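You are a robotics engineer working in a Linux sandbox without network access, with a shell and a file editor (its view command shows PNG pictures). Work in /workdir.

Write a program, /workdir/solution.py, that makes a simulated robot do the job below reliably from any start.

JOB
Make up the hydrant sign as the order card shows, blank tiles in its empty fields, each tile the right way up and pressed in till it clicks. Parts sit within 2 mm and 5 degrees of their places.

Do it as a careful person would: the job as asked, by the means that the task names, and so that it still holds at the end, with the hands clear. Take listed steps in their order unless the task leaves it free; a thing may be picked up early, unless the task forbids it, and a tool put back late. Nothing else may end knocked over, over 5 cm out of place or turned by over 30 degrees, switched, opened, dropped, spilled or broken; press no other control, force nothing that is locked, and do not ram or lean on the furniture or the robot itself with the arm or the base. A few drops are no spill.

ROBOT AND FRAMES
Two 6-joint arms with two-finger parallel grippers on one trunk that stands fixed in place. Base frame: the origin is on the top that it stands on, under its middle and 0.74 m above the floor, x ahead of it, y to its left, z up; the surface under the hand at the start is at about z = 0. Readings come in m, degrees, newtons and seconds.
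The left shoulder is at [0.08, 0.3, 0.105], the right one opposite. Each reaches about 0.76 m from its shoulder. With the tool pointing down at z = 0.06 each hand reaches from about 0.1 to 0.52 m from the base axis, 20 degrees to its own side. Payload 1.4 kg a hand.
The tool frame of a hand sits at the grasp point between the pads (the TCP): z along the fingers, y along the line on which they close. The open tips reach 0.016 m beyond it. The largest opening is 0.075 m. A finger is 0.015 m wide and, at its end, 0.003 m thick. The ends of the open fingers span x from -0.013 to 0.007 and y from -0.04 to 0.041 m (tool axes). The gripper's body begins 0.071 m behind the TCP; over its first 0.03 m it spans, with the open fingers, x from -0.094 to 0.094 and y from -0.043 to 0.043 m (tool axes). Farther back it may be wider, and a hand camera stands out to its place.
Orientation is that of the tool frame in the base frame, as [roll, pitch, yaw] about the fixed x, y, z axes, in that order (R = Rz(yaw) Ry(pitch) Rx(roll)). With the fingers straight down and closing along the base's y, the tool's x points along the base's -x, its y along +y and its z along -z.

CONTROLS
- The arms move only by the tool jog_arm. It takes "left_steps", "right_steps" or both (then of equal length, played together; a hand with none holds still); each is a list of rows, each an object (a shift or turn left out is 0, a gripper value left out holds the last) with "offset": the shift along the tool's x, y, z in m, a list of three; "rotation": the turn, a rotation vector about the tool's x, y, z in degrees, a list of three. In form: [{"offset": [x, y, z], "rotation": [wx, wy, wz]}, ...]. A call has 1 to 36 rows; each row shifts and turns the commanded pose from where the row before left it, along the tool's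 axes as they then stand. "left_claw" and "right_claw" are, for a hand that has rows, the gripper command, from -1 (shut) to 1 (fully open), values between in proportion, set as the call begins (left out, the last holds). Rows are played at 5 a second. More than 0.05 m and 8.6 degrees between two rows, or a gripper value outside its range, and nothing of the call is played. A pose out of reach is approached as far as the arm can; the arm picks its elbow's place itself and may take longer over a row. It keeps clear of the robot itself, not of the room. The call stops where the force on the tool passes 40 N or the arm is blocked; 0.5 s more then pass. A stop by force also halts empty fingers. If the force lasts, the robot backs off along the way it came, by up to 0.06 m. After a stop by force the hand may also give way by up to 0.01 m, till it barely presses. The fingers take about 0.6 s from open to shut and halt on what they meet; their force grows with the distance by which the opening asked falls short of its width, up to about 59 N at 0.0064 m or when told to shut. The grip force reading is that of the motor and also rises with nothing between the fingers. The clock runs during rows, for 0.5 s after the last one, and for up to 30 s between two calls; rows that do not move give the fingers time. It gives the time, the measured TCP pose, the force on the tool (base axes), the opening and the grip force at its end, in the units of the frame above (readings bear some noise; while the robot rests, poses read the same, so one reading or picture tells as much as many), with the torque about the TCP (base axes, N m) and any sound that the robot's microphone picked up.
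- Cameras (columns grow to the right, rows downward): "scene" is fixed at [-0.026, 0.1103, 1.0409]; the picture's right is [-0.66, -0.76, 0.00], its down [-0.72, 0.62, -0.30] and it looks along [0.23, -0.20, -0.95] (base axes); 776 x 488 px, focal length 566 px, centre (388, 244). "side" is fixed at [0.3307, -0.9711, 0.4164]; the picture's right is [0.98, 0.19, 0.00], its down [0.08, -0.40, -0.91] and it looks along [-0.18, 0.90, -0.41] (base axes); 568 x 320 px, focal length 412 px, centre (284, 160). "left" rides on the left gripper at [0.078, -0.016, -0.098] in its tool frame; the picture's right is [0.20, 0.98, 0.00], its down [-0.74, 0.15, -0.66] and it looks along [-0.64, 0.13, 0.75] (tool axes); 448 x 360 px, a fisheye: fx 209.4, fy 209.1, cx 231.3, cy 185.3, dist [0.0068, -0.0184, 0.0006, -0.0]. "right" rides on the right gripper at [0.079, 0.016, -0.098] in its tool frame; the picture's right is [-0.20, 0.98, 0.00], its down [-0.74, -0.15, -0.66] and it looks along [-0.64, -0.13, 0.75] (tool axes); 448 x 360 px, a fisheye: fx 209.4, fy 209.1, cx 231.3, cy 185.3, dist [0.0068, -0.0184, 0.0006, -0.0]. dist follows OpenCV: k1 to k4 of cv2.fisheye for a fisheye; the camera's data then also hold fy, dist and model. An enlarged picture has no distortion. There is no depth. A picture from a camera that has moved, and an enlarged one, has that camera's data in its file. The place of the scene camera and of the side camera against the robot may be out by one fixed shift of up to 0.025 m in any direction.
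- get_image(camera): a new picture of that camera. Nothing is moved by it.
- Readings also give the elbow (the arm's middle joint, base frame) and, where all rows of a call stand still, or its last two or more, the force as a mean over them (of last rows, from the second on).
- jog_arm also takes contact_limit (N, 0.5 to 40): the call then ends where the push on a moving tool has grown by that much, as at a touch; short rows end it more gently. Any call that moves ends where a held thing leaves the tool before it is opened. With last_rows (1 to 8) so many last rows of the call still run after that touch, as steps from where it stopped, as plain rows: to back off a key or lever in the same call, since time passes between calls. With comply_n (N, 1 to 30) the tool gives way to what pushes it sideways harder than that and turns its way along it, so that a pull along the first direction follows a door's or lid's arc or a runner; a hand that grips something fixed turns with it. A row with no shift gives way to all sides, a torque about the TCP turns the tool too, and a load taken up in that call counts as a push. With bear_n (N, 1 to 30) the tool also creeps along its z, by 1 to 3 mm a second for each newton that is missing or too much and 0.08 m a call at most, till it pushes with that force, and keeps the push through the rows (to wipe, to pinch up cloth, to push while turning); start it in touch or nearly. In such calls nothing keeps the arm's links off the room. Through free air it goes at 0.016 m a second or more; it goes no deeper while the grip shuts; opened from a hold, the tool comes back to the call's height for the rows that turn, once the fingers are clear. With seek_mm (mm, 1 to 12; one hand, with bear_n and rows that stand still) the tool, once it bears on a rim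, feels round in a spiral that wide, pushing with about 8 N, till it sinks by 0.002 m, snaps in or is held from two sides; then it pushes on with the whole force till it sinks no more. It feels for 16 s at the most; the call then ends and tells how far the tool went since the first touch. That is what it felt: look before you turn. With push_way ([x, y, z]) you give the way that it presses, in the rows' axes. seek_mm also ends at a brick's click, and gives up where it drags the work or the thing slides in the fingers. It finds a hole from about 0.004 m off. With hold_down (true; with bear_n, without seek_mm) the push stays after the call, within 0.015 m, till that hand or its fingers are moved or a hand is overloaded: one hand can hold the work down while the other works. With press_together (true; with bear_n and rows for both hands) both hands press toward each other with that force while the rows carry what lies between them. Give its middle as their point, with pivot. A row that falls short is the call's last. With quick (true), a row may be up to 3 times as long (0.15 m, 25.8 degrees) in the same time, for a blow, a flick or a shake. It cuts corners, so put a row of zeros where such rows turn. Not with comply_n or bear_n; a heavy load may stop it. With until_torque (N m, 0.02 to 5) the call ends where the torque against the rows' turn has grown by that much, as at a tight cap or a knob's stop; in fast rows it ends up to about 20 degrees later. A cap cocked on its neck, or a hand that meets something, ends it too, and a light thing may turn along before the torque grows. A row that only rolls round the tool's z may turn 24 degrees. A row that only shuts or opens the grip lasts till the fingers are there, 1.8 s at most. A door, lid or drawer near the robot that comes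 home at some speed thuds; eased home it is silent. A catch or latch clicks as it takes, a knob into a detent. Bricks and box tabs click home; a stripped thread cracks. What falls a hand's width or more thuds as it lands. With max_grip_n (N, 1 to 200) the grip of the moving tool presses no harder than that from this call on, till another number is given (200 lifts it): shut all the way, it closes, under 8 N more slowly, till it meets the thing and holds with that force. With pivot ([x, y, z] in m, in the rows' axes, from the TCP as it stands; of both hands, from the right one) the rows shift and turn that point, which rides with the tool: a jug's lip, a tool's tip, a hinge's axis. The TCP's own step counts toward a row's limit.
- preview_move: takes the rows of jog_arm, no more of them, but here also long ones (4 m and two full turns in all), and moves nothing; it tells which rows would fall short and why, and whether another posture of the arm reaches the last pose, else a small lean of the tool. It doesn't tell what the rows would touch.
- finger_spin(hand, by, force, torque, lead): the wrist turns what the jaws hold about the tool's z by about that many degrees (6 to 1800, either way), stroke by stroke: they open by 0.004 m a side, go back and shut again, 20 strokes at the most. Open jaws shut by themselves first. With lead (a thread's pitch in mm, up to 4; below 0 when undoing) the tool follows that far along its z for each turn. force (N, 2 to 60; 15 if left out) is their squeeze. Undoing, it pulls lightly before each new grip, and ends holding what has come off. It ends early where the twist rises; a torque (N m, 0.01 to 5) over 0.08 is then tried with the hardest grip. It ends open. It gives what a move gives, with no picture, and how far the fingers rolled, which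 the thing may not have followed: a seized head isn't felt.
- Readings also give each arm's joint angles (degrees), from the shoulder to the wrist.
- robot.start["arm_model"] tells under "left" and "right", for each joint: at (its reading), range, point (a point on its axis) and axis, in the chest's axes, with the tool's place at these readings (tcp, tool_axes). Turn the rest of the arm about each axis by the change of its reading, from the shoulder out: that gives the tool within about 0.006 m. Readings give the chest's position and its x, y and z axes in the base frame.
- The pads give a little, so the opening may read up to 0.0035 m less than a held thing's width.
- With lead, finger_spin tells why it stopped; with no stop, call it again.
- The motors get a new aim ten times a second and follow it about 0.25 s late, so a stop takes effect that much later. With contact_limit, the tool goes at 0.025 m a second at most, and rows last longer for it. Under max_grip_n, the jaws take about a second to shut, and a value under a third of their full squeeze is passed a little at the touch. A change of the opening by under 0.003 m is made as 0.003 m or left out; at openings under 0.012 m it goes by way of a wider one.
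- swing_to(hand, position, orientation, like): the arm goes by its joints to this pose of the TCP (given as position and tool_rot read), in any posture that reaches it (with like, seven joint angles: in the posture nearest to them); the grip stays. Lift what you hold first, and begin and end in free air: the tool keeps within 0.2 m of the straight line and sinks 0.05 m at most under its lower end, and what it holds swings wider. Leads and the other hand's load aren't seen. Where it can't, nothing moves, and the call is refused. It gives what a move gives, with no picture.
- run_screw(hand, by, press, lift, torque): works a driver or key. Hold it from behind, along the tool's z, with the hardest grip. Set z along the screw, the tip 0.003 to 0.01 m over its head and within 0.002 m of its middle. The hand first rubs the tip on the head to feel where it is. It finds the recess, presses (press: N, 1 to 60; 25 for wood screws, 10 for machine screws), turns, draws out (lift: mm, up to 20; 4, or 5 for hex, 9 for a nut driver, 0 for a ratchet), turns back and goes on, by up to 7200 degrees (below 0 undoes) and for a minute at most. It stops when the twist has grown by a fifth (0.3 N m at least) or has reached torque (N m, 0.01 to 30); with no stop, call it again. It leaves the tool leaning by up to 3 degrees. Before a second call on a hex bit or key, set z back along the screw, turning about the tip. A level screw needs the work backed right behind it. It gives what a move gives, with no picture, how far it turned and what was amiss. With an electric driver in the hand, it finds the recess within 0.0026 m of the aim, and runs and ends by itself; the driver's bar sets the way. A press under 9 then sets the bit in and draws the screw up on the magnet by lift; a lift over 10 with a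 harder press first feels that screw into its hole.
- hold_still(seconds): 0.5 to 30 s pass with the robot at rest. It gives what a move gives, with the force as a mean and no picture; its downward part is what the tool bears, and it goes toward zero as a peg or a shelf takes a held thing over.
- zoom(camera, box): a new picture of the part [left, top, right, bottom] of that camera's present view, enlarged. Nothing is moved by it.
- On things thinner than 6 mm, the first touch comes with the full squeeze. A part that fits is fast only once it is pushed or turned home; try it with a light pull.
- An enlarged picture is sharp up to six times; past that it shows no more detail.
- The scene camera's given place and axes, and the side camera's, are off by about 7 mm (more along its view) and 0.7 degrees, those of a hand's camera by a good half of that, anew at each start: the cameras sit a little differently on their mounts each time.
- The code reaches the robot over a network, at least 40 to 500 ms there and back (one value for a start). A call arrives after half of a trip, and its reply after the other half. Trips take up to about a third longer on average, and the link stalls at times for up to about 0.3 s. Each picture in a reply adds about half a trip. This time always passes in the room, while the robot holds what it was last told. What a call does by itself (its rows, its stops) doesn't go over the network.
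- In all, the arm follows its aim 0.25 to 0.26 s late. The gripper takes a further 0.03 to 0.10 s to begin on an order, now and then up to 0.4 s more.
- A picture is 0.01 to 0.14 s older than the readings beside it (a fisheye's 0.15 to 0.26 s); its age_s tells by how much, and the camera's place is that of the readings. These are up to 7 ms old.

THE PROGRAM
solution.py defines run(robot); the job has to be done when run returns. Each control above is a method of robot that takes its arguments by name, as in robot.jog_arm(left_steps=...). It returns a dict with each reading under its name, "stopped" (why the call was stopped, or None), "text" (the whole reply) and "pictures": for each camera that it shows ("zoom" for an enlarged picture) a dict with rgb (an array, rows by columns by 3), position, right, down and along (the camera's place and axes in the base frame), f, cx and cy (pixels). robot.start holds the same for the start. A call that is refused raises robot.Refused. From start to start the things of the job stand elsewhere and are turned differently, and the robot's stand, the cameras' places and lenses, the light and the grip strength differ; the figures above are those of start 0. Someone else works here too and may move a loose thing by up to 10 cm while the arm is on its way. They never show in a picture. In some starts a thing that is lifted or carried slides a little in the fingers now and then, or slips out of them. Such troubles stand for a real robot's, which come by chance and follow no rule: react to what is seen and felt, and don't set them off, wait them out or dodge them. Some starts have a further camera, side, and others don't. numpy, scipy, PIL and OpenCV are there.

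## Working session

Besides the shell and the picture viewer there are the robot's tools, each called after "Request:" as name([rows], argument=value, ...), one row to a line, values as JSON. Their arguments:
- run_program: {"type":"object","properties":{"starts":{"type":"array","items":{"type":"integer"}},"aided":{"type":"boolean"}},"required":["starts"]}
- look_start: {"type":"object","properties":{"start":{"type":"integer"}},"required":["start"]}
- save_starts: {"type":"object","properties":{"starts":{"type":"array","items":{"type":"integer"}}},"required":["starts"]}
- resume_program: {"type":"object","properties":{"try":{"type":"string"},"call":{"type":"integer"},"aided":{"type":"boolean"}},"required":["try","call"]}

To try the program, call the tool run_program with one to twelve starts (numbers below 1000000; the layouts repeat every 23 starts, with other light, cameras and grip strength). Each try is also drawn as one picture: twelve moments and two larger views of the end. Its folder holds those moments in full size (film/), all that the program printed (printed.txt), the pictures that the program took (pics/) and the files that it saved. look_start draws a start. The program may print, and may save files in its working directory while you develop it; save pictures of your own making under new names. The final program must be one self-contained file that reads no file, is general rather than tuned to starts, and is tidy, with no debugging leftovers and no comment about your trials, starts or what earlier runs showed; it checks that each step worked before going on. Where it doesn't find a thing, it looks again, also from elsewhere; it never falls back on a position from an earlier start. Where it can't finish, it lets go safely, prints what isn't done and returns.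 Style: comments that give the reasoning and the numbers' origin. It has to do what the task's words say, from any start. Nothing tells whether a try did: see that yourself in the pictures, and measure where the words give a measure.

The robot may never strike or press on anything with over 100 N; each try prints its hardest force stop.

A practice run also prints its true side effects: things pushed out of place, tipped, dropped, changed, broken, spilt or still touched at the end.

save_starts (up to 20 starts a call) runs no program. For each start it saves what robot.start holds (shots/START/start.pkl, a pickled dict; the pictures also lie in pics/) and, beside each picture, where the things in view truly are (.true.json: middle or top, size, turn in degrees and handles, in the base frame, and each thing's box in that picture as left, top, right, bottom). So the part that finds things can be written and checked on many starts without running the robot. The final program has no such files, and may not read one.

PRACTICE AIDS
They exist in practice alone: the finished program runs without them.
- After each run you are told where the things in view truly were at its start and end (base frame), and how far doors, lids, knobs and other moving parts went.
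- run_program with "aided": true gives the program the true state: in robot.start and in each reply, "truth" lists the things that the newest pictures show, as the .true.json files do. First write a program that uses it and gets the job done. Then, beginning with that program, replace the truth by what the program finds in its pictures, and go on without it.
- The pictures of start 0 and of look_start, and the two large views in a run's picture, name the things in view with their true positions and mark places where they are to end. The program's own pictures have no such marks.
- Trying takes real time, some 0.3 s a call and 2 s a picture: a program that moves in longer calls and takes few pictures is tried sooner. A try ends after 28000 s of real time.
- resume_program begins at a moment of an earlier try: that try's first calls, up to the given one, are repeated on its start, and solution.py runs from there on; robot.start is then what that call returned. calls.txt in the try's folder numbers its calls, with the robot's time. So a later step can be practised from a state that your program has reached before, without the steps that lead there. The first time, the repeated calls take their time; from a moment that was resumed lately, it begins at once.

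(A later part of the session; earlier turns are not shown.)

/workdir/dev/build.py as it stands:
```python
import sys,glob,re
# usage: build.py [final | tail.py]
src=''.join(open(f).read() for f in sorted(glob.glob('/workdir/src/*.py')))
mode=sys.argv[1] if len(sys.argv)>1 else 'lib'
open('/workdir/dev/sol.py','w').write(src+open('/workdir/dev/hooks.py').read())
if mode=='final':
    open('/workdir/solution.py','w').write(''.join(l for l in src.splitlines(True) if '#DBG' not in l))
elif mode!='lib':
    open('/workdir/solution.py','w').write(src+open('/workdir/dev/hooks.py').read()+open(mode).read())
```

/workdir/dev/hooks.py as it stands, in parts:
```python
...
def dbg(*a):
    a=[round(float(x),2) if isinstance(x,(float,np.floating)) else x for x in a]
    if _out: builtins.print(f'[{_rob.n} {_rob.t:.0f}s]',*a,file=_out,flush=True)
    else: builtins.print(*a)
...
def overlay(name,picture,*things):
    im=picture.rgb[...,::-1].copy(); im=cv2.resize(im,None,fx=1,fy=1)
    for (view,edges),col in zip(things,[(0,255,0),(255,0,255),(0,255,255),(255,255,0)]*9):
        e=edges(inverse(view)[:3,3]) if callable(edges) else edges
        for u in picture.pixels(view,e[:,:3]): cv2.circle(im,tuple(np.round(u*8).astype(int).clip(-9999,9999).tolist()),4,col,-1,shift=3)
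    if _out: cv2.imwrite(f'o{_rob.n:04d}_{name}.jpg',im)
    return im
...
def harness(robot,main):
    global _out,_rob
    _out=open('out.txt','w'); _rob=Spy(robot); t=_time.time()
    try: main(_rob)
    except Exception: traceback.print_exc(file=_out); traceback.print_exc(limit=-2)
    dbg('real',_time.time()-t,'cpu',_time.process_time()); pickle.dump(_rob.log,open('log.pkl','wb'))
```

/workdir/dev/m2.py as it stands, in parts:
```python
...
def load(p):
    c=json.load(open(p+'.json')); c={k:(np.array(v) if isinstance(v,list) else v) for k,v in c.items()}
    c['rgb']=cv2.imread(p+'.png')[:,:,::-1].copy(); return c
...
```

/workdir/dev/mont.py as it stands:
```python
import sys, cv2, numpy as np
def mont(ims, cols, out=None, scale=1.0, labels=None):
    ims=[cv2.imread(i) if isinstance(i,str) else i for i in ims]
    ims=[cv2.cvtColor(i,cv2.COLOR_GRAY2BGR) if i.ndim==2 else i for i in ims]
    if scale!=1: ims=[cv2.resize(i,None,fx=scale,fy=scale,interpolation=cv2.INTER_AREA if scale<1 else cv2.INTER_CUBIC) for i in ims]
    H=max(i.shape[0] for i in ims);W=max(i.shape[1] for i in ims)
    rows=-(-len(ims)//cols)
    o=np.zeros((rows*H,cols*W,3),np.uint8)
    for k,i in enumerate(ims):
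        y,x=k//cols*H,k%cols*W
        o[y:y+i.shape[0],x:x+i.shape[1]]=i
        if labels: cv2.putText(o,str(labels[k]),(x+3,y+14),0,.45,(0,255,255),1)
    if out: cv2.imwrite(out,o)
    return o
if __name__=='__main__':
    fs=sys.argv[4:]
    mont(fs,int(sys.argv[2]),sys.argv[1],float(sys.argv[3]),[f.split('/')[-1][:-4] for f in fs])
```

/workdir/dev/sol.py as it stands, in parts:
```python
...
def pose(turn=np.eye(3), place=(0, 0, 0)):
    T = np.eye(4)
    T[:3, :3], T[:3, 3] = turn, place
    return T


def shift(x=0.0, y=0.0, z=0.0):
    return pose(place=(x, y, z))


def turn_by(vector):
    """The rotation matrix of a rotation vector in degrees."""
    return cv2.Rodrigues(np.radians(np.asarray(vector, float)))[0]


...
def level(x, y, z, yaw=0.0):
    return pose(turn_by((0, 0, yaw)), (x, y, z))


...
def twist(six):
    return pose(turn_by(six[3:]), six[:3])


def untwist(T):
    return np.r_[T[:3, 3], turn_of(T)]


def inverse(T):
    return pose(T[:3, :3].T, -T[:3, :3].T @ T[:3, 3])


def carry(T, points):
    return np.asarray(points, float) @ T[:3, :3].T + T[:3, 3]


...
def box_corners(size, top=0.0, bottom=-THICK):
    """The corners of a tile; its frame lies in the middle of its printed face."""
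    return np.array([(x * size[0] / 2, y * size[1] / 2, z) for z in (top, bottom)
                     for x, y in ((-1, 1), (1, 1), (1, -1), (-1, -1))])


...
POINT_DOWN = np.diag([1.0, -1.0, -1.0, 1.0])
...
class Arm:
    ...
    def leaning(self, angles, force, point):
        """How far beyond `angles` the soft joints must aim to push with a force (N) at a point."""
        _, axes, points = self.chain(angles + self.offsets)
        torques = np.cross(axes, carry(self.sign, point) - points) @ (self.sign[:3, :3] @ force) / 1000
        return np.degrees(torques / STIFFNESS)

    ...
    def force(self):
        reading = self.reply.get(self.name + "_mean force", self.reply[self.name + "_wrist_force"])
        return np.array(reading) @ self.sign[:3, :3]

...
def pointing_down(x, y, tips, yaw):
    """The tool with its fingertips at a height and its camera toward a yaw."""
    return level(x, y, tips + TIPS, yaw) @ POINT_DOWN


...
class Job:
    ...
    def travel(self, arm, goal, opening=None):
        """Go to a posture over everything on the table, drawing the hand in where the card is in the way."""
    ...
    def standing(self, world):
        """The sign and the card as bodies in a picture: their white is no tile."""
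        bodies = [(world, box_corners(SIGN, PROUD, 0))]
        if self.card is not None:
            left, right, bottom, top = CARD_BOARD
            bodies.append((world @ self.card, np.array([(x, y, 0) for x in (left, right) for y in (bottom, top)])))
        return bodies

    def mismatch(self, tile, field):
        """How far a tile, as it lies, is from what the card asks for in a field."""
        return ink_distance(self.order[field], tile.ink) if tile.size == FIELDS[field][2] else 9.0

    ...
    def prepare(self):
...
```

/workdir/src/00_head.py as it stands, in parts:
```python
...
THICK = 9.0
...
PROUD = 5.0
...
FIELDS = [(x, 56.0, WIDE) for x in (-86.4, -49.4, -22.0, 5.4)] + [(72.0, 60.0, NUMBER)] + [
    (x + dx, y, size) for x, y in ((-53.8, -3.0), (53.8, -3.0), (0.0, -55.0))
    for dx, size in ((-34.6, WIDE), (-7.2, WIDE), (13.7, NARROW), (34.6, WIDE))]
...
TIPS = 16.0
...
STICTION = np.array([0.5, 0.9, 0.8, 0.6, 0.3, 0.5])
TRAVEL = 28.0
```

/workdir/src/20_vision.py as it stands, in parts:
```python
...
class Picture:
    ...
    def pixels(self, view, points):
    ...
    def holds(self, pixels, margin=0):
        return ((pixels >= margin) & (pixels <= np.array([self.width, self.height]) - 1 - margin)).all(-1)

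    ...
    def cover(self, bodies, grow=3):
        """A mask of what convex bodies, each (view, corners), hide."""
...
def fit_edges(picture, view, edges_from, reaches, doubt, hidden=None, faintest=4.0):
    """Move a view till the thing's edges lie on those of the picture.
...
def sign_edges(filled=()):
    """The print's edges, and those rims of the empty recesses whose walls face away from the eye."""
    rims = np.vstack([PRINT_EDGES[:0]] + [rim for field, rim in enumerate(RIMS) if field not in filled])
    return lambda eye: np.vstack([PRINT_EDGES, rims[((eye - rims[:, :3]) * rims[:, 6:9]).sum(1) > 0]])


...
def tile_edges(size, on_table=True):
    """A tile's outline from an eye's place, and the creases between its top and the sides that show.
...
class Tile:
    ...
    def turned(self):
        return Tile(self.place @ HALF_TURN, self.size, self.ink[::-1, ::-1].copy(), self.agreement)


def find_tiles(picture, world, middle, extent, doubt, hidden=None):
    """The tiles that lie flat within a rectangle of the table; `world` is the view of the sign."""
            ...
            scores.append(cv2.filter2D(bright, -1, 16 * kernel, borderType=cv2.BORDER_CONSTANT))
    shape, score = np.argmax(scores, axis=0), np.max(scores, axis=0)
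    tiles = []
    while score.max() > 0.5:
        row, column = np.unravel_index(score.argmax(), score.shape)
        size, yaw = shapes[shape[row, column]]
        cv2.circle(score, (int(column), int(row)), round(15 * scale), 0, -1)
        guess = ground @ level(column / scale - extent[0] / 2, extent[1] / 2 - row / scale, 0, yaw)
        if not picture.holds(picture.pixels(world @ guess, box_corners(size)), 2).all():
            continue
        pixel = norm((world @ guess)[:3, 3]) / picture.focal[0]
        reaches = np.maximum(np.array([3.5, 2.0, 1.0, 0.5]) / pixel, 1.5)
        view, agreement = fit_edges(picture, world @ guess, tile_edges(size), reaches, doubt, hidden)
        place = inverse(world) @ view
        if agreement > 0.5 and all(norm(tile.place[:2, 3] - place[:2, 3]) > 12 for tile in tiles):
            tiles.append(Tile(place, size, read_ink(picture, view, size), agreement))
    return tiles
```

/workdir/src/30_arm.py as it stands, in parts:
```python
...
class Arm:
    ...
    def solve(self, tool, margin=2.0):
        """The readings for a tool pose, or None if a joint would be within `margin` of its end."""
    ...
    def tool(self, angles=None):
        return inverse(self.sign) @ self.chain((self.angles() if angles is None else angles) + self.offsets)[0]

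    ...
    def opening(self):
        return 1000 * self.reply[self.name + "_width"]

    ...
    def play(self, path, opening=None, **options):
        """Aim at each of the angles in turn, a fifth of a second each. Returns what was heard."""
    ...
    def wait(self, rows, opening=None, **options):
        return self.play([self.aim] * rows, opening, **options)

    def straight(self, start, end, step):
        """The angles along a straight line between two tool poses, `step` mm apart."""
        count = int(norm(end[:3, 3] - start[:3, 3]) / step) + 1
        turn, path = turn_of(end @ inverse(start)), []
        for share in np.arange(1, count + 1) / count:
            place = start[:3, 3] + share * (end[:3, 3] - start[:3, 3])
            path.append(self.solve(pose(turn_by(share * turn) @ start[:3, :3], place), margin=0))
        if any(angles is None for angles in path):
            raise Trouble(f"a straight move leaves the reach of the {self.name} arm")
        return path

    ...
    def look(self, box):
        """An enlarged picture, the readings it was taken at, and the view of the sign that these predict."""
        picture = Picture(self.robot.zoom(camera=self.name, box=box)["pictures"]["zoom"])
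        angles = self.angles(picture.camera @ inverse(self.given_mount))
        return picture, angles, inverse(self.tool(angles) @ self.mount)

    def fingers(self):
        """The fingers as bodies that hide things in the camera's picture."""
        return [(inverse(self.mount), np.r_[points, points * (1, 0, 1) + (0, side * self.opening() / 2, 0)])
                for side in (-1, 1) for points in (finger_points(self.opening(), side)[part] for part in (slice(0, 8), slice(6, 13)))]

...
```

View /workdir/view/a.png

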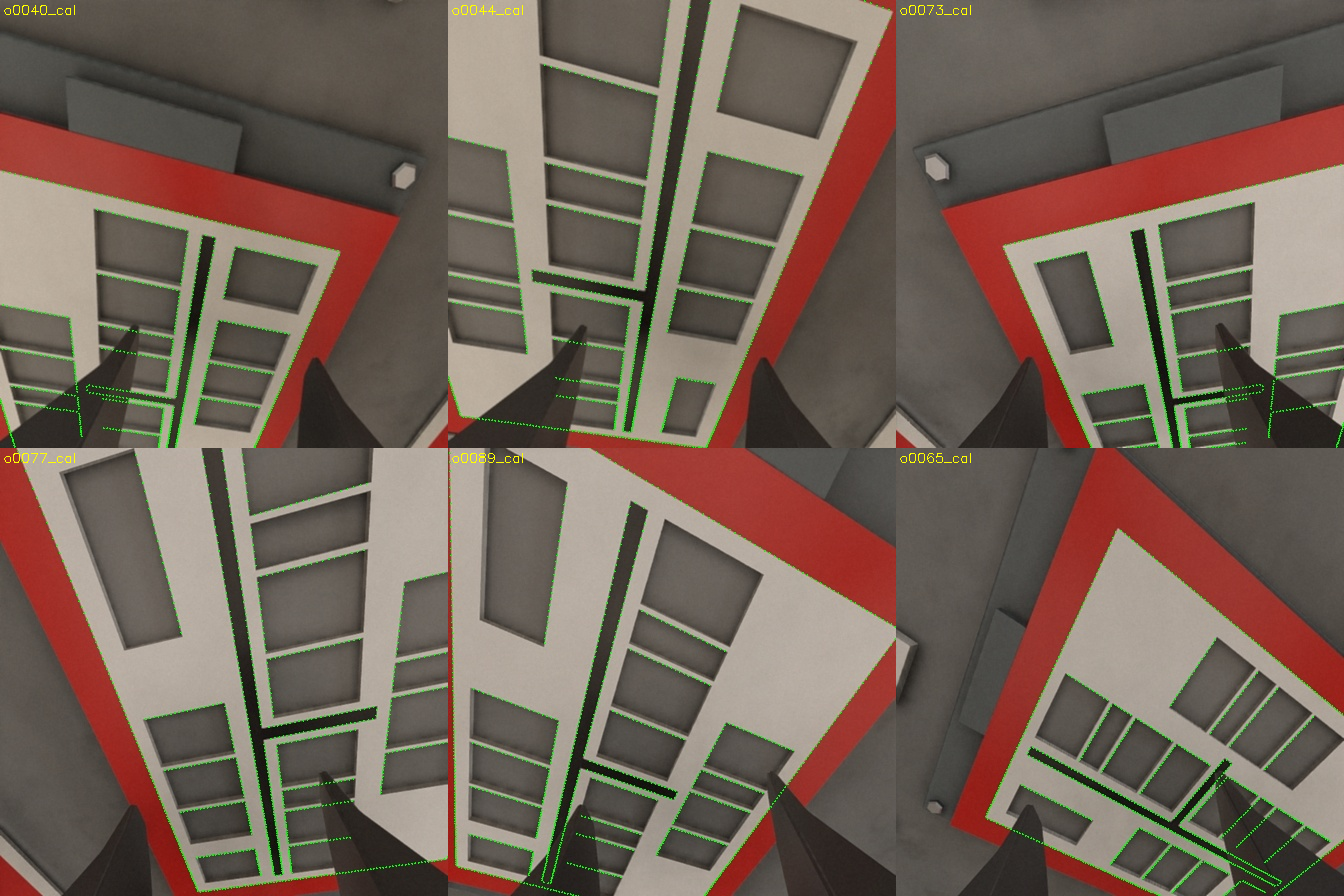

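View /workdir/view/b.png

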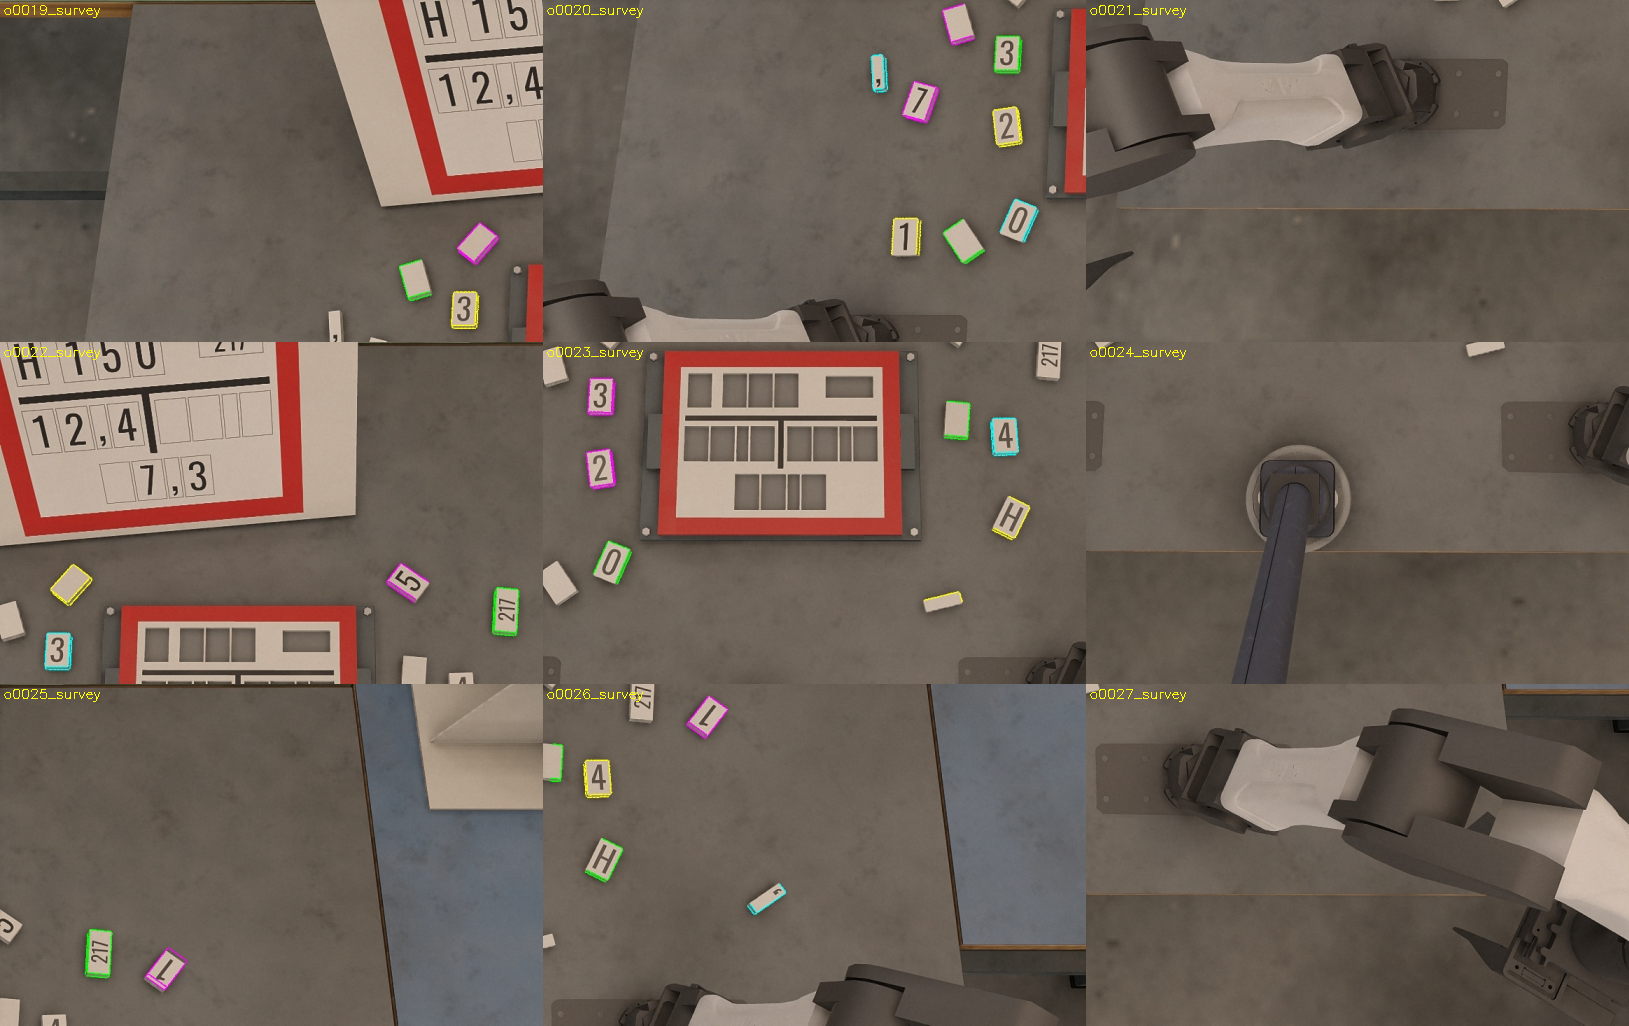

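```bash
cd /workdir && python3 - <<'E'
import re
p='src/20_vision.py'; s=open(p).read()
s=s.replace("""        if not picture.holds(picture.pixels(world @ guess, box_corners(size)), 2).all():
            continue
""","""        if not picture.holds(picture.pixels(world @ guess, box_corners(np.add(size, 8)))).all():
            continue  # cut by the picture's border, a wide tile looks like a narrow one
""")
open(p,'w').write(s)
p='src/30_arm.py'; s=open(p).read()
s=s.replace('''    def straight(self, start, end, step):''','''    def creep(self, goal, rows=3, opening=None):
        """Go to a posture close by, each joint aiming beyond it by as much as its friction holds it back."""
        now = self.angles()
        way = np.sign(goal - now) * (np.abs(goal - now) > 0.08)
        lag = self.aim - now
        lag = np.where(way * lag > 0.5 * STICTION, lag, 0.8 * way * STICTION)
        self.play(list(np.linspace(now, goal, rows + 1)[1:] + lag) + [goal + lag], opening)
        dbg('creep', 'move', goal - now, 'lag', self.aim - self.angles(), 'miss', untwist(inverse(self.tool(goal)) @ self.tool()))  #DBG

    def straight(self, start, end, step):''')
open(p,'w').write(s)
E
cat >> dev/hooks.py <<'E'
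def checkpoint(job,name,**more):
    def strip(a): 
        d=dict(a.__dict__); d.pop('robot'); d['reply']={k:v for k,v in a.reply.items() if k!='pictures'}
        d['lens']=a.lens.__dict__; d['tips']=None if a.tips is None else (a.tips[0].__dict__,a.tips[1]); return d
    d={k:v for k,v in job.__dict__.items() if k not in('robot','arms','working','scene','loose')}
    pickle.dump(dict(job=d,arms=[strip(a) for a in job.arms],working=None if job.working is None else job.arms.index(job.working),
        scene=job.scene.__dict__,loose=[t.__dict__ for t in job.loose],more=more,n=_rob.n),open(f'c{_rob.n:04d}_{name}.pkl','wb'))
    dbg('checkpoint',name)
def _obj(c,d):
    o=c.__new__(c); o.__dict__.update(d); return o
def restore(path,robot=None):
    d=pickle.load(open(path,'rb')); job=_obj(Job,d['job']); job.robot=robot; job.arms=[]
    for a in d['arms']:
        a=_obj(Arm,a); a.robot=robot; a.lens=_obj(Picture,a.lens)
        if a.tips is not None: a.tips=(_obj(Picture,a.tips[0]),a.tips[1])
        job.arms.append(a)
    job.working=None if d['working'] is None else job.arms[d['working']]
    job.scene=_obj(Picture,d['scene']); job.loose=[_obj(Tile,t) for t in d['loose']]
    if robot is not None: robot.n=d['n']
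    return job,d['more']
E
cat > dev/x2.py <<'E'
GRIP=4.7
def raised(tool,tips): return shift(z=tips+TIPS-tool[2,3])@tool
def main(robot):
    job=Job(robot); job.prepare(); checkpoint(job,'prep')
    arm=job.arms[1]; field=8
    tile=min([t for u in job.loose for t in (u,u.turned())],key=lambda t:job.mismatch(t,field))
    grip=pointing_down(0,0,GRIP-THICK,0)
    job.travel(arm,arm.solve(raised(tile.place@grip,TRAVEL)),50)
    arm.wait(1)
    picture,angles,world=arm.look([150,60,320,220])
    hidden=picture.cover(arm.fingers()+job.standing(world),4)
    found=find_tiles(picture,world,tile.place[:2,3],(200,200),np.array([10,10,3,.5,.5,10]),hidden)
    overlay('tiles',picture,*[(world@t.place,tile_edges(t.size)) for t in found])
    cv2.imwrite('hidden.png',picture.rgb[...,::-1]//2+hidden[...,None]*100)
    for t in found: dbg(t.size,t.agreement,untwist(t.place))
    dbg('scene',untwist(tile.place))
    tile=min([t for u in found for t in (u,u.turned())],key=lambda t:job.mismatch(t,field))
    dbg('mismatch',job.mismatch(tile,field))
    goal=tile.place@grip
    arm.creep(arm.solve(shift(z=14)@goal),5)
    picture,angles,world=arm.look([150,100,320,250])
    view,ag=fit_edges(picture,world@tile.place,tile_edges(tile.size),(10,5,3,2),np.array([10,10,3,.5,.5,10]),picture.cover(arm.fingers(),4))
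    overlay('near',picture,(view,tile_edges(tile.size))); dbg('near',ag,untwist(inverse(world)@view))
    goal=inverse(world)@view@grip
    arm.creep(arm.solve(goal),4)
    arm.creep(arm.solve(goal),1)
    picture,angles,world=arm.look([150,100,320,250])
    view,ag=fit_edges(picture,world@tile.place,tile_edges(tile.size),(10,5,3,2),np.array([10,10,3,.5,.5,10]),picture.cover(arm.fingers(),4))
    overlay('down',picture,(view,tile_edges(tile.size))); dbg('down',ag,untwist(inverse(world)@view),'tool in tile',untwist(inverse(arm.mount@view)@POINT_DOWN))
    arm.wait(5,0); dbg('opening',arm.opening(),arm.reply['right_grip_force'])
    checkpoint(job,'gripped')
    arm.play(arm.straight(arm.tool(),raised(goal,TRAVEL),10)); arm.wait(1)
    picture,angles,world=arm.look([150,100,320,250])
    view,ag=fit_edges(picture,inverse(grip@arm.mount),tile_edges(tile.size),(10,5,3,2),np.array([3,3,3,3,3,3]),picture.cover(arm.fingers(),4))
    overlay('held',picture,(view,tile_edges(tile.size))); dbg('held',ag,'tool in tile',untwist(inverse(arm.mount@view)@POINT_DOWN))
    held=arm.mount@view
    x,y,_=FIELDS[field]
    job.travel(arm,arm.solve(raised(level(x,y,PROUD)@inverse(held),TRAVEL)))
    arm.creep(arm.solve(level(x,y,THICK+6)@inverse(held)),5)
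    for box in (arm.WIDE_BOX,[150,100,320,250]):
        picture,angles,world=arm.look(box)
        hidden=picture.cover(arm.fingers()+[(view,box_corners(tile.size))],4)
        w,ag=fit_edges(picture,world,sign_edges(),(10,5,3,2),np.full(6,10.),hidden)
        v,ag2=fit_edges(picture,view,tile_edges(tile.size,False),(5,3,2),np.array([3,3,3,3,3,3]),picture.cover(arm.fingers(),4))
        overlay('over',picture,(w,sign_edges()),(v,tile_edges(tile.size,False)))
        dbg('over',ag,untwist(inverse(world)@w),ag2,'tool in tile',untwist(inverse(arm.mount@v)@POINT_DOWN),'tile in field',untwist(shift(-x,-y)@inverse(w)@v))
    checkpoint(job,'over',held=held,field=field)
def run(robot): harness(robot,main)
E
python3 dev/build.py dev/x2.py
```

```text
(no output)
```

Request:
run_program(starts=[3])

```text
start 3: the program ran to its end; ended at 153 s after 107 calls; force stops 0; side effects: sign tile9 is still touched; picture: runs/010_start3/film.png
truly, at the start (base frame, m): letter tile middle [0.238, -0.259, 0.005], turned -117.0 degrees; digit tile middle [0.173, 0.267, 0.005], turned -89.0 degrees; digit tile middle [0.449, -0.203, 0.005], turned -37.0 degrees; digit tile middle [0.19, 0.152, 0.005], turned -111.0 degrees; number tile middle [0.416, -0.308, 0.005], turned -6.0 degrees; digit tile middle [0.396, -0.377, 0.005], turned 51.0 degrees; digit tile middle [0.291, 0.17, 0.005], turned -81.0 degrees; comma tile middle [0.35, 0.309, 0.005], turned -83.0 degrees; digit tile middle [0.327, -0.256, 0.005], turned -88.0 degrees; blank tile middle [0.345, -0.206, 0.005], turned -95.0 degrees; blank tile middle [0.405, 0.228, 0.005], turned -72.0 degrees; narrow blank tile middle [0.15, -0.186, 0.005], turned -166.0 degrees; blank tile middle [0.169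, 0.208, 0.005], turned -54.0 degrees; blank tile middle [0.447, 0.163, 0.005], turned -128.0 degrees; digit tile middle [0.318, 0.263, 0.005], turned -105.0 degrees; comma tile middle [0.198, -0.425, 0.005], turned 34.0 degrees
truly, at the end (base frame, m): letter tile middle [0.238, -0.259, 0.005], turned -117.0 degrees; digit tile middle [0.173, 0.267, 0.005], turned -89.0 degrees; digit tile middle [0.449, -0.203, 0.005], turned -37.0 degrees; digit tile middle [0.19, 0.152, 0.005], turned -111.0 degrees; number tile middle [0.416, -0.308, 0.005], turned -6.0 degrees; digit tile middle [0.396, -0.377, 0.005], turned 51.0 degrees; digit tile middle [0.291, 0.17, 0.005], turned -81.0 degrees; comma tile middle [0.35, 0.309, 0.005], turned -83.0 degrees; digit tile middle [0.315, -0.002, 0.027], turned -88.0 degrees; blank tile middle [0.345, -0.206, 0.005], turned -95.0 degrees; blank tile middle [0.405, 0.228, 0.005], turned -72.0 degrees; narrow blank tile middle [0.15, -0.186, 0.005], turned -166.0 degrees; blank tile middle [0.169, 0.208, 0.005], turned -54.0 degrees; blank tile middle [0.447, 0.163, 0.005], turned -128.0 degrees; digit tile middle [0.318, 0.263, 0.005], turned -105.0 degrees; comma tile middle [0.198, -0.425, 0.005], turned 34.0 degrees
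```

```bash
cd /workdir && sed -n '/checkpoint prep/,$p' runs/010_start3/out.txt | cut -c1-250; ls runs/010_start3/*.pkl; python3 dev/mont.py view/a.png 4 1 runs/010_start3/o009*.jpg runs/010_start3/o01*.jpg runs/010_start3/hidden.png
```

```text
[89 128s] checkpoint prep
[93 133s] (25.0, 38.0) 0.94 [186.49  27.26  -8.65   0.59  -0.26 174.58]
[93 133s] (25.0, 38.0) 0.68 [224.77  13.75 -28.52  -0.01  -0.23   1.63]
[93 133s] scene [236.23   9.03  -9.     0.    -0.     1.79]
[93 133s] mismatch 0.11
[94 136s] creep move [  2.09   5.52   5.55 -11.27   0.09   2.16] lag [-0.01  1.38  0.96 -1.82 -0.38  0.11] miss [ 0.86  2.39 -4.69 -0.12  0.71 -0.12]
[95 136s] near 1.0 [236.81   8.54  -8.02   0.26   0.06   1.72]
[96 138s] creep move [-2.55 -2.33  1.84 -0.24 -0.81 -2.53] lag [-0.71 -0.34  0.87 -0.44  0.82 -0.92] miss [-6.56 -3.86 -0.12  1.2  -1.68  0.19]
[97 139s] creep move [-0.31  0.38 -0.08  1.38  1.2  -0.52] lag [-0.05  0.18 -0.19 -0.01  0.69 -0.28] miss [ 3.24 -0.91  0.26 -0.51  0.31  0.02]
[98 139s] down 0.81 [238.67   8.94  -7.29   0.26  -0.01   1.36] tool in tile [ 0.9   0.76 10.8  -0.54 -0.29  0.27]
[99 142s] opening 37.1 51.2
[99 142s] checkpoint gripped
[102 145s] held 0.81 tool in tile [ 1.37  0.31 11.44 -3.   -1.68  1.61]
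[105 151s] creep move [ 0.12  1.08  2.84 -3.36 -0.17  0.38] lag [ 0.19  0.54  0.35 -0.2  -0.33  0.44] miss [-0.41  0.75  1.64  0.09  0.17 -0.27]
[106 151s] over 1.0 [-0.38 -1.19 -0.64 -0.15  0.07  0.05] 0.96 tool in tile [ 2.09 -0.35 12.66 -1.02 -1.58  0.52] tile in field [-0.85  0.58 12.73 -1.85 -0.33  1.26]
[107 151s] over 1.0 [-0.4  -1.1  -0.87 -0.16  0.06  0.07] 0.95 tool in tile [ 2.1  -0.37 12.6  -1.08 -1.33  0.59] tile in field [-0.78  0.51 12.9  -1.78 -0.57  1.18]
[107 151s] checkpoint over
[107 151s] real 90.45 cpu 7.78
runs/010_start3/c0089_prep.pkl
runs/010_start3/c0099_gripped.pkl
runs/010_start3/c0107_over.pkl
runs/010_start3/log.pkl
runs/010_start3/tips_left.pkl
runs/010_start3/tips_right.pkl
```

View /workdir/view/a.png

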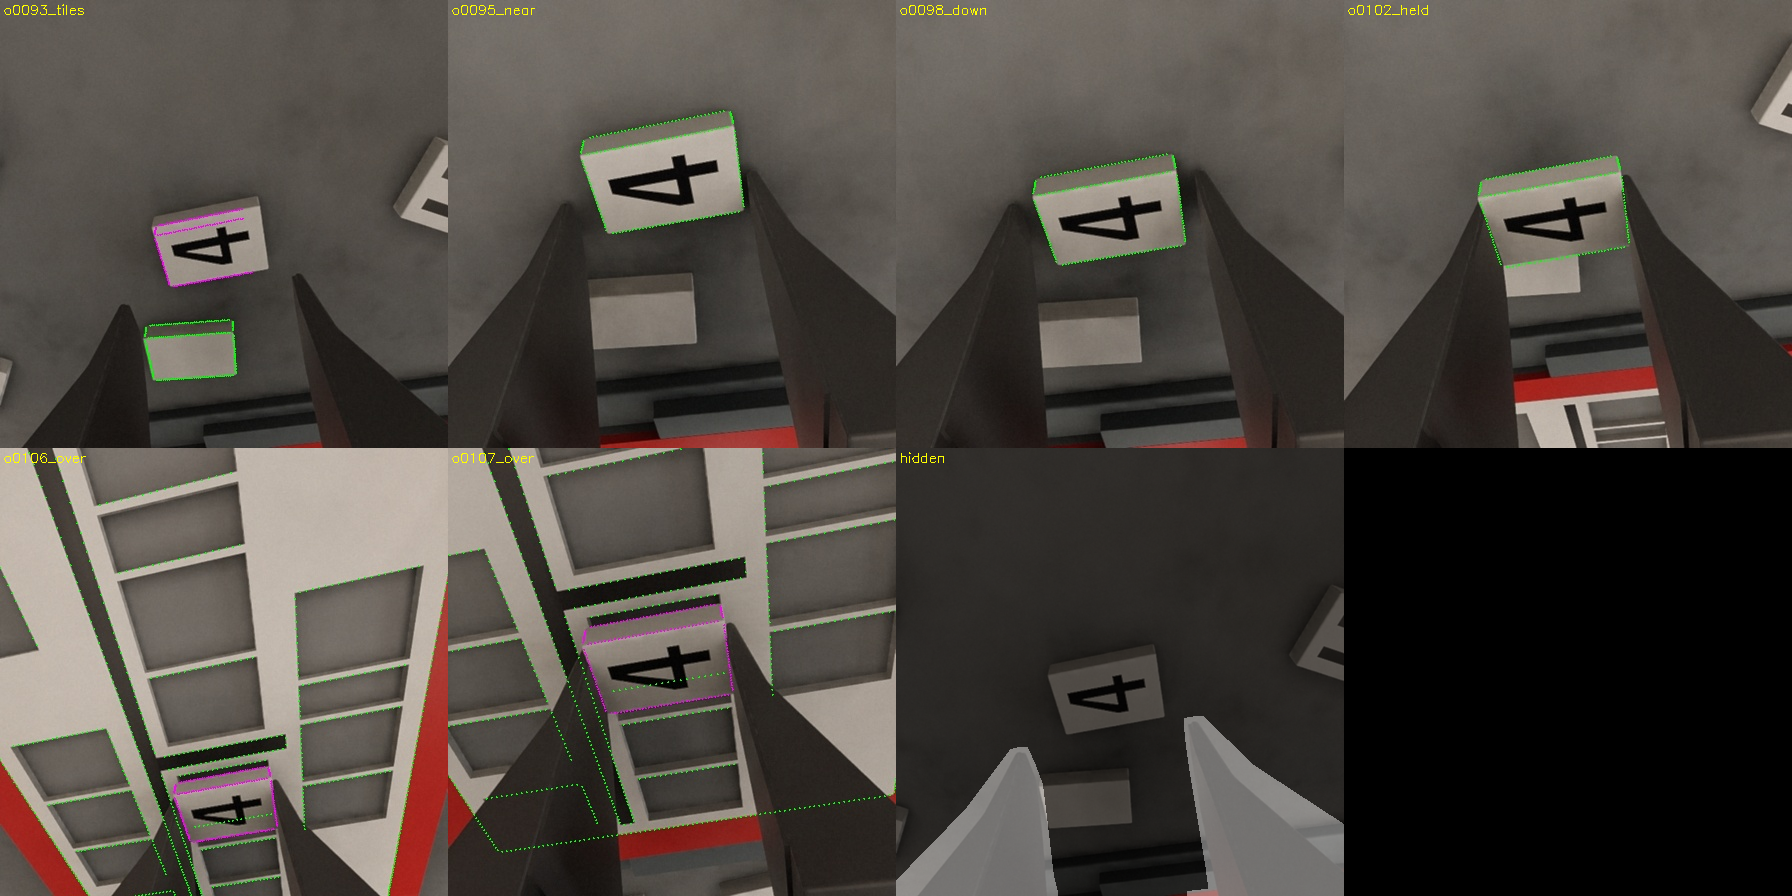

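```bash
cd /workdir && cat > dev/xc.py <<'E'
GRIP=4.7
def raised(tool,tips): return shift(z=tips+TIPS-tool[2,3])@tool
def where(job,arm,held,field,name='over'):
    x,y,size=FIELDS[field]
    view=inverse(arm.mount)@held
    picture,angles,world=arm.look([150,100,320,250])
    hidden=picture.cover(arm.fingers()+[(view,box_corners(size))],4)
    w,ag=fit_edges(picture,world,sign_edges(job.filled),(10,5,3,2),np.full(6,10.),hidden)
    v,ag2=fit_edges(picture,view,tile_edges(size,False),(5,3,2),np.array([1,.3,1,.3,1,.3]),picture.cover(arm.fingers(),6))
    overlay(name,picture,(w,sign_edges(job.filled)),(v,tile_edges(size,False)))
    dbg(name,ag,ag2,'in hand',untwist(inverse(arm.mount@v)@POINT_DOWN),'in field',untwist(shift(-x,-y)@inverse(w)@v),'F',arm.force())
    return inverse(w)@v, arm.tool(angles)
def say(arm): dbg(arm.reply['text'].replace('\n',' | ')[:1500])
E
cat > dev/x3.py <<'E'
exec(open('/workdir/dev/xc.py').read())
def main(robot):
    job,m=restore('/workdir/runs/010_start3/c0107_over.pkl',robot)
    arm=job.arms[1]; field=8; x,y,size=FIELDS[field]
    held=inverse(twist([1.3,0,11.4,-.6,-1,.4])@POINT_DOWN)
    for i in range(6):
        seen,tool=where(job,arm,held,field)
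        goal=level(x,y,THICK+3)@inverse(seen)@tool
        arm.creep(arm.solve(goal),1); a=arm.angles(); arm.wait(3); dbg('went on',arm.angles()-a)
    where(job,arm,held,field)
    checkpoint(job,'aligned',held=held)
    arm.wait(2,bear_n=25,seek_mm=4); say(arm)
    where(job,arm,held,field,'after')
def run(robot): harness(robot,main)
E
python3 dev/build.py dev/x3.py
```

```text
(no output)
```

Request:
resume_program(try="010_start3", call=107)

```text
start 3: the program ran to its end; ended at 191 s after 21 calls; force stops 0; side effects: sign tile9 is still touched; picture: runs/011_start3/film.png
truly, at the start (base frame, m): letter tile middle [0.238, -0.259, 0.005], turned -117.0 degrees; digit tile middle [0.173, 0.267, 0.005], turned -89.0 degrees; digit tile middle [0.449, -0.203, 0.005], turned -37.0 degrees; digit tile middle [0.19, 0.152, 0.005], turned -111.0 degrees; number tile middle [0.416, -0.308, 0.005], turned -6.0 degrees; digit tile middle [0.396, -0.377, 0.005], turned 51.0 degrees; digit tile middle [0.291, 0.17, 0.005], turned -81.0 degrees; comma tile middle [0.35, 0.309, 0.005], turned -83.0 degrees; digit tile middle [0.327, -0.256, 0.005], turned -88.0 degrees; blank tile middle [0.345, -0.206, 0.005], turned -95.0 degrees; blank tile middle [0.405, 0.228, 0.005], turned -72.0 degrees; narrow blank tile middle [0.15, -0.186, 0.005], turned -166.0 degrees; blank tile middle [0.169, 0.208, 0.005], turned -54.0 degrees; blank tile middle [0.447, 0.163, 0.005], turned -128.0 degrees; digit tile middle [0.318, 0.263, 0.005], turned -105.0 degrees; comma tile middle [0.198, -0.425, 0.005], turned 34.0 degrees
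truly, at the end (base frame, m): letter tile middle [0.238, -0.259, 0.005], turned -117.0 degrees; digit tile middle [0.173, 0.267, 0.005], turned -89.0 degrees; digit tile middle [0.449, -0.203, 0.005], turned -37.0 degrees; digit tile middle [0.19, 0.152, 0.005], turned -111.0 degrees; number tile middle [0.416, -0.308, 0.005], turned -6.0 degrees; digit tile middle [0.396, -0.377, 0.005], turned 51.0 degrees; digit tile middle [0.291, 0.17, 0.005], turned -81.0 degrees; comma tile middle [0.35, 0.309, 0.005], turned -83.0 degrees; digit tile middle [0.317, 0.002, 0.021], turned -90.0 degrees; blank tile middle [0.345, -0.206, 0.005], turned -95.0 degrees; blank tile middle [0.405, 0.228, 0.005], turned -72.0 degrees; narrow blank tile middle [0.15, -0.186, 0.005], turned -166.0 degrees; blank tile middle [0.169, 0.208, 0.005], turned -54.0 degrees; blank tile middle [0.447, 0.163, 0.005], turned -128.0 degrees; digit tile middle [0.318, 0.263, 0.005], turned -105.0 degrees; comma tile middle [0.198, -0.425, 0.005], turned 34.0 degrees
```

```bash
cd /workdir && cat runs/011_start3/out.txt | cut -c1-900; python3 dev/mont.py view/a.png 4 1 runs/011_start3/o*.jpg
```

```text
[108 0s] over 1.0 0.95 in hand [ 2.   -0.38 12.39 -0.64 -1.15  0.3 ] in field [-0.65  0.39 13.08 -2.23 -0.75  1.46] F [-0.59  0.71  0.7 ]
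[109 154s] creep move [ 0.43 -1.88  3.14 -3.1   1.26  1.97] lag [ 0.24 -0.81 -0.15 -0.09  0.29  0.32] miss [ 1.15  2.3   3.73 -0.31  0.37 -0.04]
[110 156s] went on [ 0.05 -0.02 -0.01 -0.03  0.09  0.05]
[111 156s] over 1.0 0.93 in hand [ 1.45 -0.4  11.45 -0.63 -0.8   0.27] in field [ 1.17 -2.61  8.58 -0.46 -0.69  0.01] F [-0.91  1.17  0.08]
[112 157s] creep move [-0.22 -0.29 -0.55  0.06 -0.08 -0.18] lag [-0.2  -0.76 -0.25 -0.07 -0.16 -0.3 ] miss [-0.65 -1.83 -1.62  0.12 -0.33  0.09]
[113 159s] went on [ 0.04  0.02 -0.04  0.04  0.14  0.03]
[114 159s] over 1.0 0.93 in hand [ 1.12 -0.05 11.01 -0.62 -1.76  0.32] in field [-2.33  0.1  14.56  0.11  1.15  0.08] F [ 0.01 -0.1  -0.52]
[115 161s] creep move [ 0.04  0.89 -0.65  0.79  0.46  0.2 ] lag [-0.02  0.99 -0.68  0.53  0.17  0.28] miss [-0.17 -0.13 -1.55  0.21 -0.19  0.11]
[116 162s] went on [-0.01 -0.02  0.03 -0.01 -0.   -0.01]
[117 162s] over 1.0 0.93 in hand [ 1.82  0.03 12.11 -0.62 -1.24  0.35] in field [-1.35  0.97 13.35  0.21 -0.24 -0.2 ] F [ 1.33 -0.58 -0.1 ]
[118 164s] creep move [-0.08 -0.23  0.59 -0.33 -0.34 -0.28] lag [-0.3  -0.87  0.22 -0.06 -0.44 -0.3 ] miss [ 1.09 -0.8   2.72  0.08  0.24 -0.  ]
[119 165s] went on [-0.01 -0.04  0.06 -0.02 -0.   -0.01]
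[120 165s] over 1.0 0.73 in hand [ 0.73  0.24 10.25 -0.61 -0.04  0.41] in field [ 2.04 -0.17 10.78 -0.04 -1.66 -0.06] F [-1.68  0.83  0.12]
[121 167s] creep move [-0.21 -0.94  0.87 -1.26 -0.94 -0.22] lag [-0.16 -0.92  0.32 -0.33 -0.28 -0.43] miss [ 1.16  0.44  1.89 -0.28  0.12  0.28]
[122 169s] went on [-0.06 -0.1   0.13 -0.11 -0.06 -0.06]
[123 169s] over 1.0 0.98 in hand [ 0.65  0.26 10.1  -0.62  0.12  0.35] in field [ 1.09 -0.2  10.4  -0.28 -0.27 -0.29] F [-0.59  0.21 -0.15]
[124 171s] creep move [ 0.16 -0.06 -0.35  0.09  0.11 -0.06] lag [ 0.23 -0.19 -0.68  0.37  0.2  -0.19] miss [ 0.12  1.43  1.25 -0.16  0.31  0.02]
[125 172s] went on [-0.01 -0.08  0.09 -0.1  -0.07 -0.1 ]
[126 172s] over 1.0 0.95 in hand [ 1.67 -0.09 11.82 -0.63 -1.1   0.35] in field [-0.69  0.51  9.37 -0.2   1.06 -0.29] F [ 0.62 -0.16 -0.22]
[126 172s] checkpoint aligned
[127 191s]    * jog_arm {'the right tool went since the first touch': [-0.0003, 0.0, 0.0002]}
[127 191s] time_s: 190.8 | left_position: [-0.0769, 0.5381, 0.12] | left_tool_rot: [180.0, 0.2, -59.9] | left_wrist_force: [0.7, 0.6, 0.3] | left_mean force: [0.21, -0.19, 0.07] | left_torque: [-0.05, 0.0, -0.01] | left_width: 0.0751 | left_grip_force: 0.1 | left_joint angles: [-119.9, 9.9, 0.0, 94.9, 75.0, 90.0, 0.2] | left_elbow: [0.0272, 0.3571, 0.365] | right_position: [0.3067, 0.0234, 0.0322] | right_tool_rot: [-175.2, 4.3, -89.5] | right_wrist_force: [-0.9, -0.7, 9.0] | right_mean force: [-0.79, -0.5, 8.03] | right_torque: [0.07, 0.15, 0.03] | right_width: 0.0371 | right_grip_force: 50.6 | right_joint angles: [56.8, 34.2, 0.0, 80.7, 58.8, 91.6, -33.7] | right_elbow: [0.152, -0.159, 0.323] | right joints allow a turn about the tool's z of: [160.0, -80.0] | the right tool went since the first touch: [-0.0003, 0.0, 0.0002] | chest position: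 [-0.0002, 0.0, 0.1049] | chest axes: [[1.0, 
[128 191s] after 1.0 0.95 in hand [ 1.79 -0.02 11.96 -0.6  -1.03  0.41] in field [-3.6   2.3   7.34  1.53  1.51 -0.5 ] F [ 0.49 -0.8   8.03]
[128 191s] real 35.21 cpu 0.82
```

View /workdir/view/a.png

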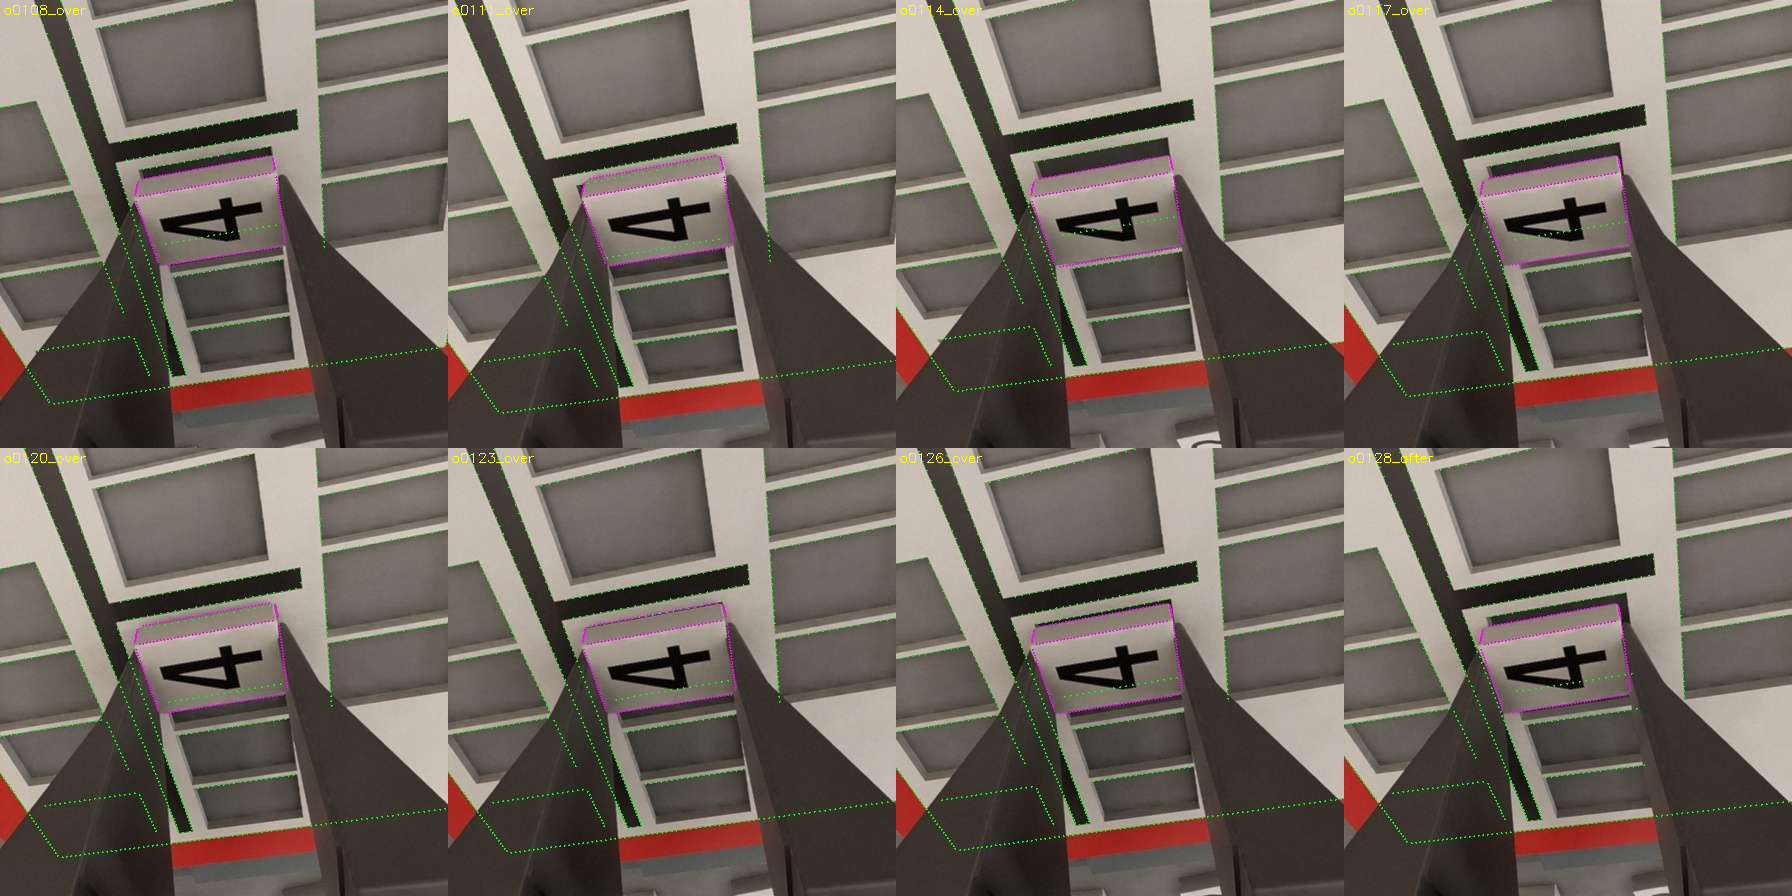

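```bash
cd /workdir && cat >> dev/xc.py <<'E'
def tipped(field, way, back, depth, share=1.0, yaw=0.0):
    x,y,size = FIELDS[field]
    corner = np.array([way[0]*size[0]/2, way[1]*size[1]/2, -THICK])
    slopes=np.minimum(np.degrees(2.2/np.array(size)),8)*way*share
    tilt = turn_by((0,0,yaw))@turn_by([-slopes[1],slopes[0],0])
    return pose(tilt, np.r_[np.array([x,y])+corner[:2]-np.multiply(way,back),-depth]-tilt@corner)
E
cat > dev/x3.py <<'E'
exec(open('/workdir/dev/xc.py').read())
def main(robot):
    job,m=restore('/workdir/runs/010_start3/c0107_over.pkl',robot)
    arm=job.arms[1]; field=8; x,y,size=FIELDS[field]
    held=inverse(twist([0.8,0.2,10.4,-.6,-.2,.35])@POINT_DOWN)
    def look(name):
        view=inverse(arm.mount)@held
        picture,angles,world=arm.look([170,130,290,230])
        hidden=picture.cover(arm.fingers()+[(view,box_corners(size))],4)
        w,ag=fit_edges(picture,world,sign_edges(job.filled),(16,10,5,3,2),np.full(6,10.),hidden)
        overlay(name,picture)
        dbg(name,ag,'in field',untwist(shift(-x,-y)@inverse(w)@view),'by joints',untwist(shift(-x,-y)@arm.tool()@held),'F',arm.force())
        return arm.tool(angles)@arm.mount@w
    drift=look('start')
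    way=np.array([1,1])
    def aim(place,force=(0,0,0)):
        place=drift@place
        q=arm.solve(place@inverse(held))
        return q+arm.leaning(q,np.array(force,float),carry(place,(0,0,-THICK)))
    arm.creep(aim(tipped(field,way,4,-6)),4); arm.wait(2)
    drift=look('hover')
    arm.play([aim(tipped(field,way,4,d),(0,0,-f)) for d,f in ((-4,1),(-2,2),(0,3),(1.5,4),(1.5,4),(1.5,4))]); look('landed')
    arm.play([aim(tipped(field,way,(b,4),2),(f,0,-4)) for b,f in ((2,1),(0,2),(0,3),(0,4),(0,4))]); look('x')
    arm.play([aim(tipped(field,way,(0,b),2),(g,f,-4)) for b,f,g in ((2,1,3),(0,2,2),(0,3,1.5),(0,4,1.5),(0,4,1.5))]); look('y')
    arm.play([aim(tipped(field,way,0,2+s,1-s),(2,2,-4-4*s)) for s in (.25,.5,.75,1,1)]); look('flat')
    checkpoint(job,'flat',held=held)
    for f in (12,20,28,35):
        arm.play([aim(tipped(field,way,0,4,0),(0,0,-g)) for g in (f-4,f,f)]); look('press%d'%f)
    say(arm)
def run(robot): harness(robot,main)
E
python3 dev/build.py dev/x3.py
```

```text
(no output)
```

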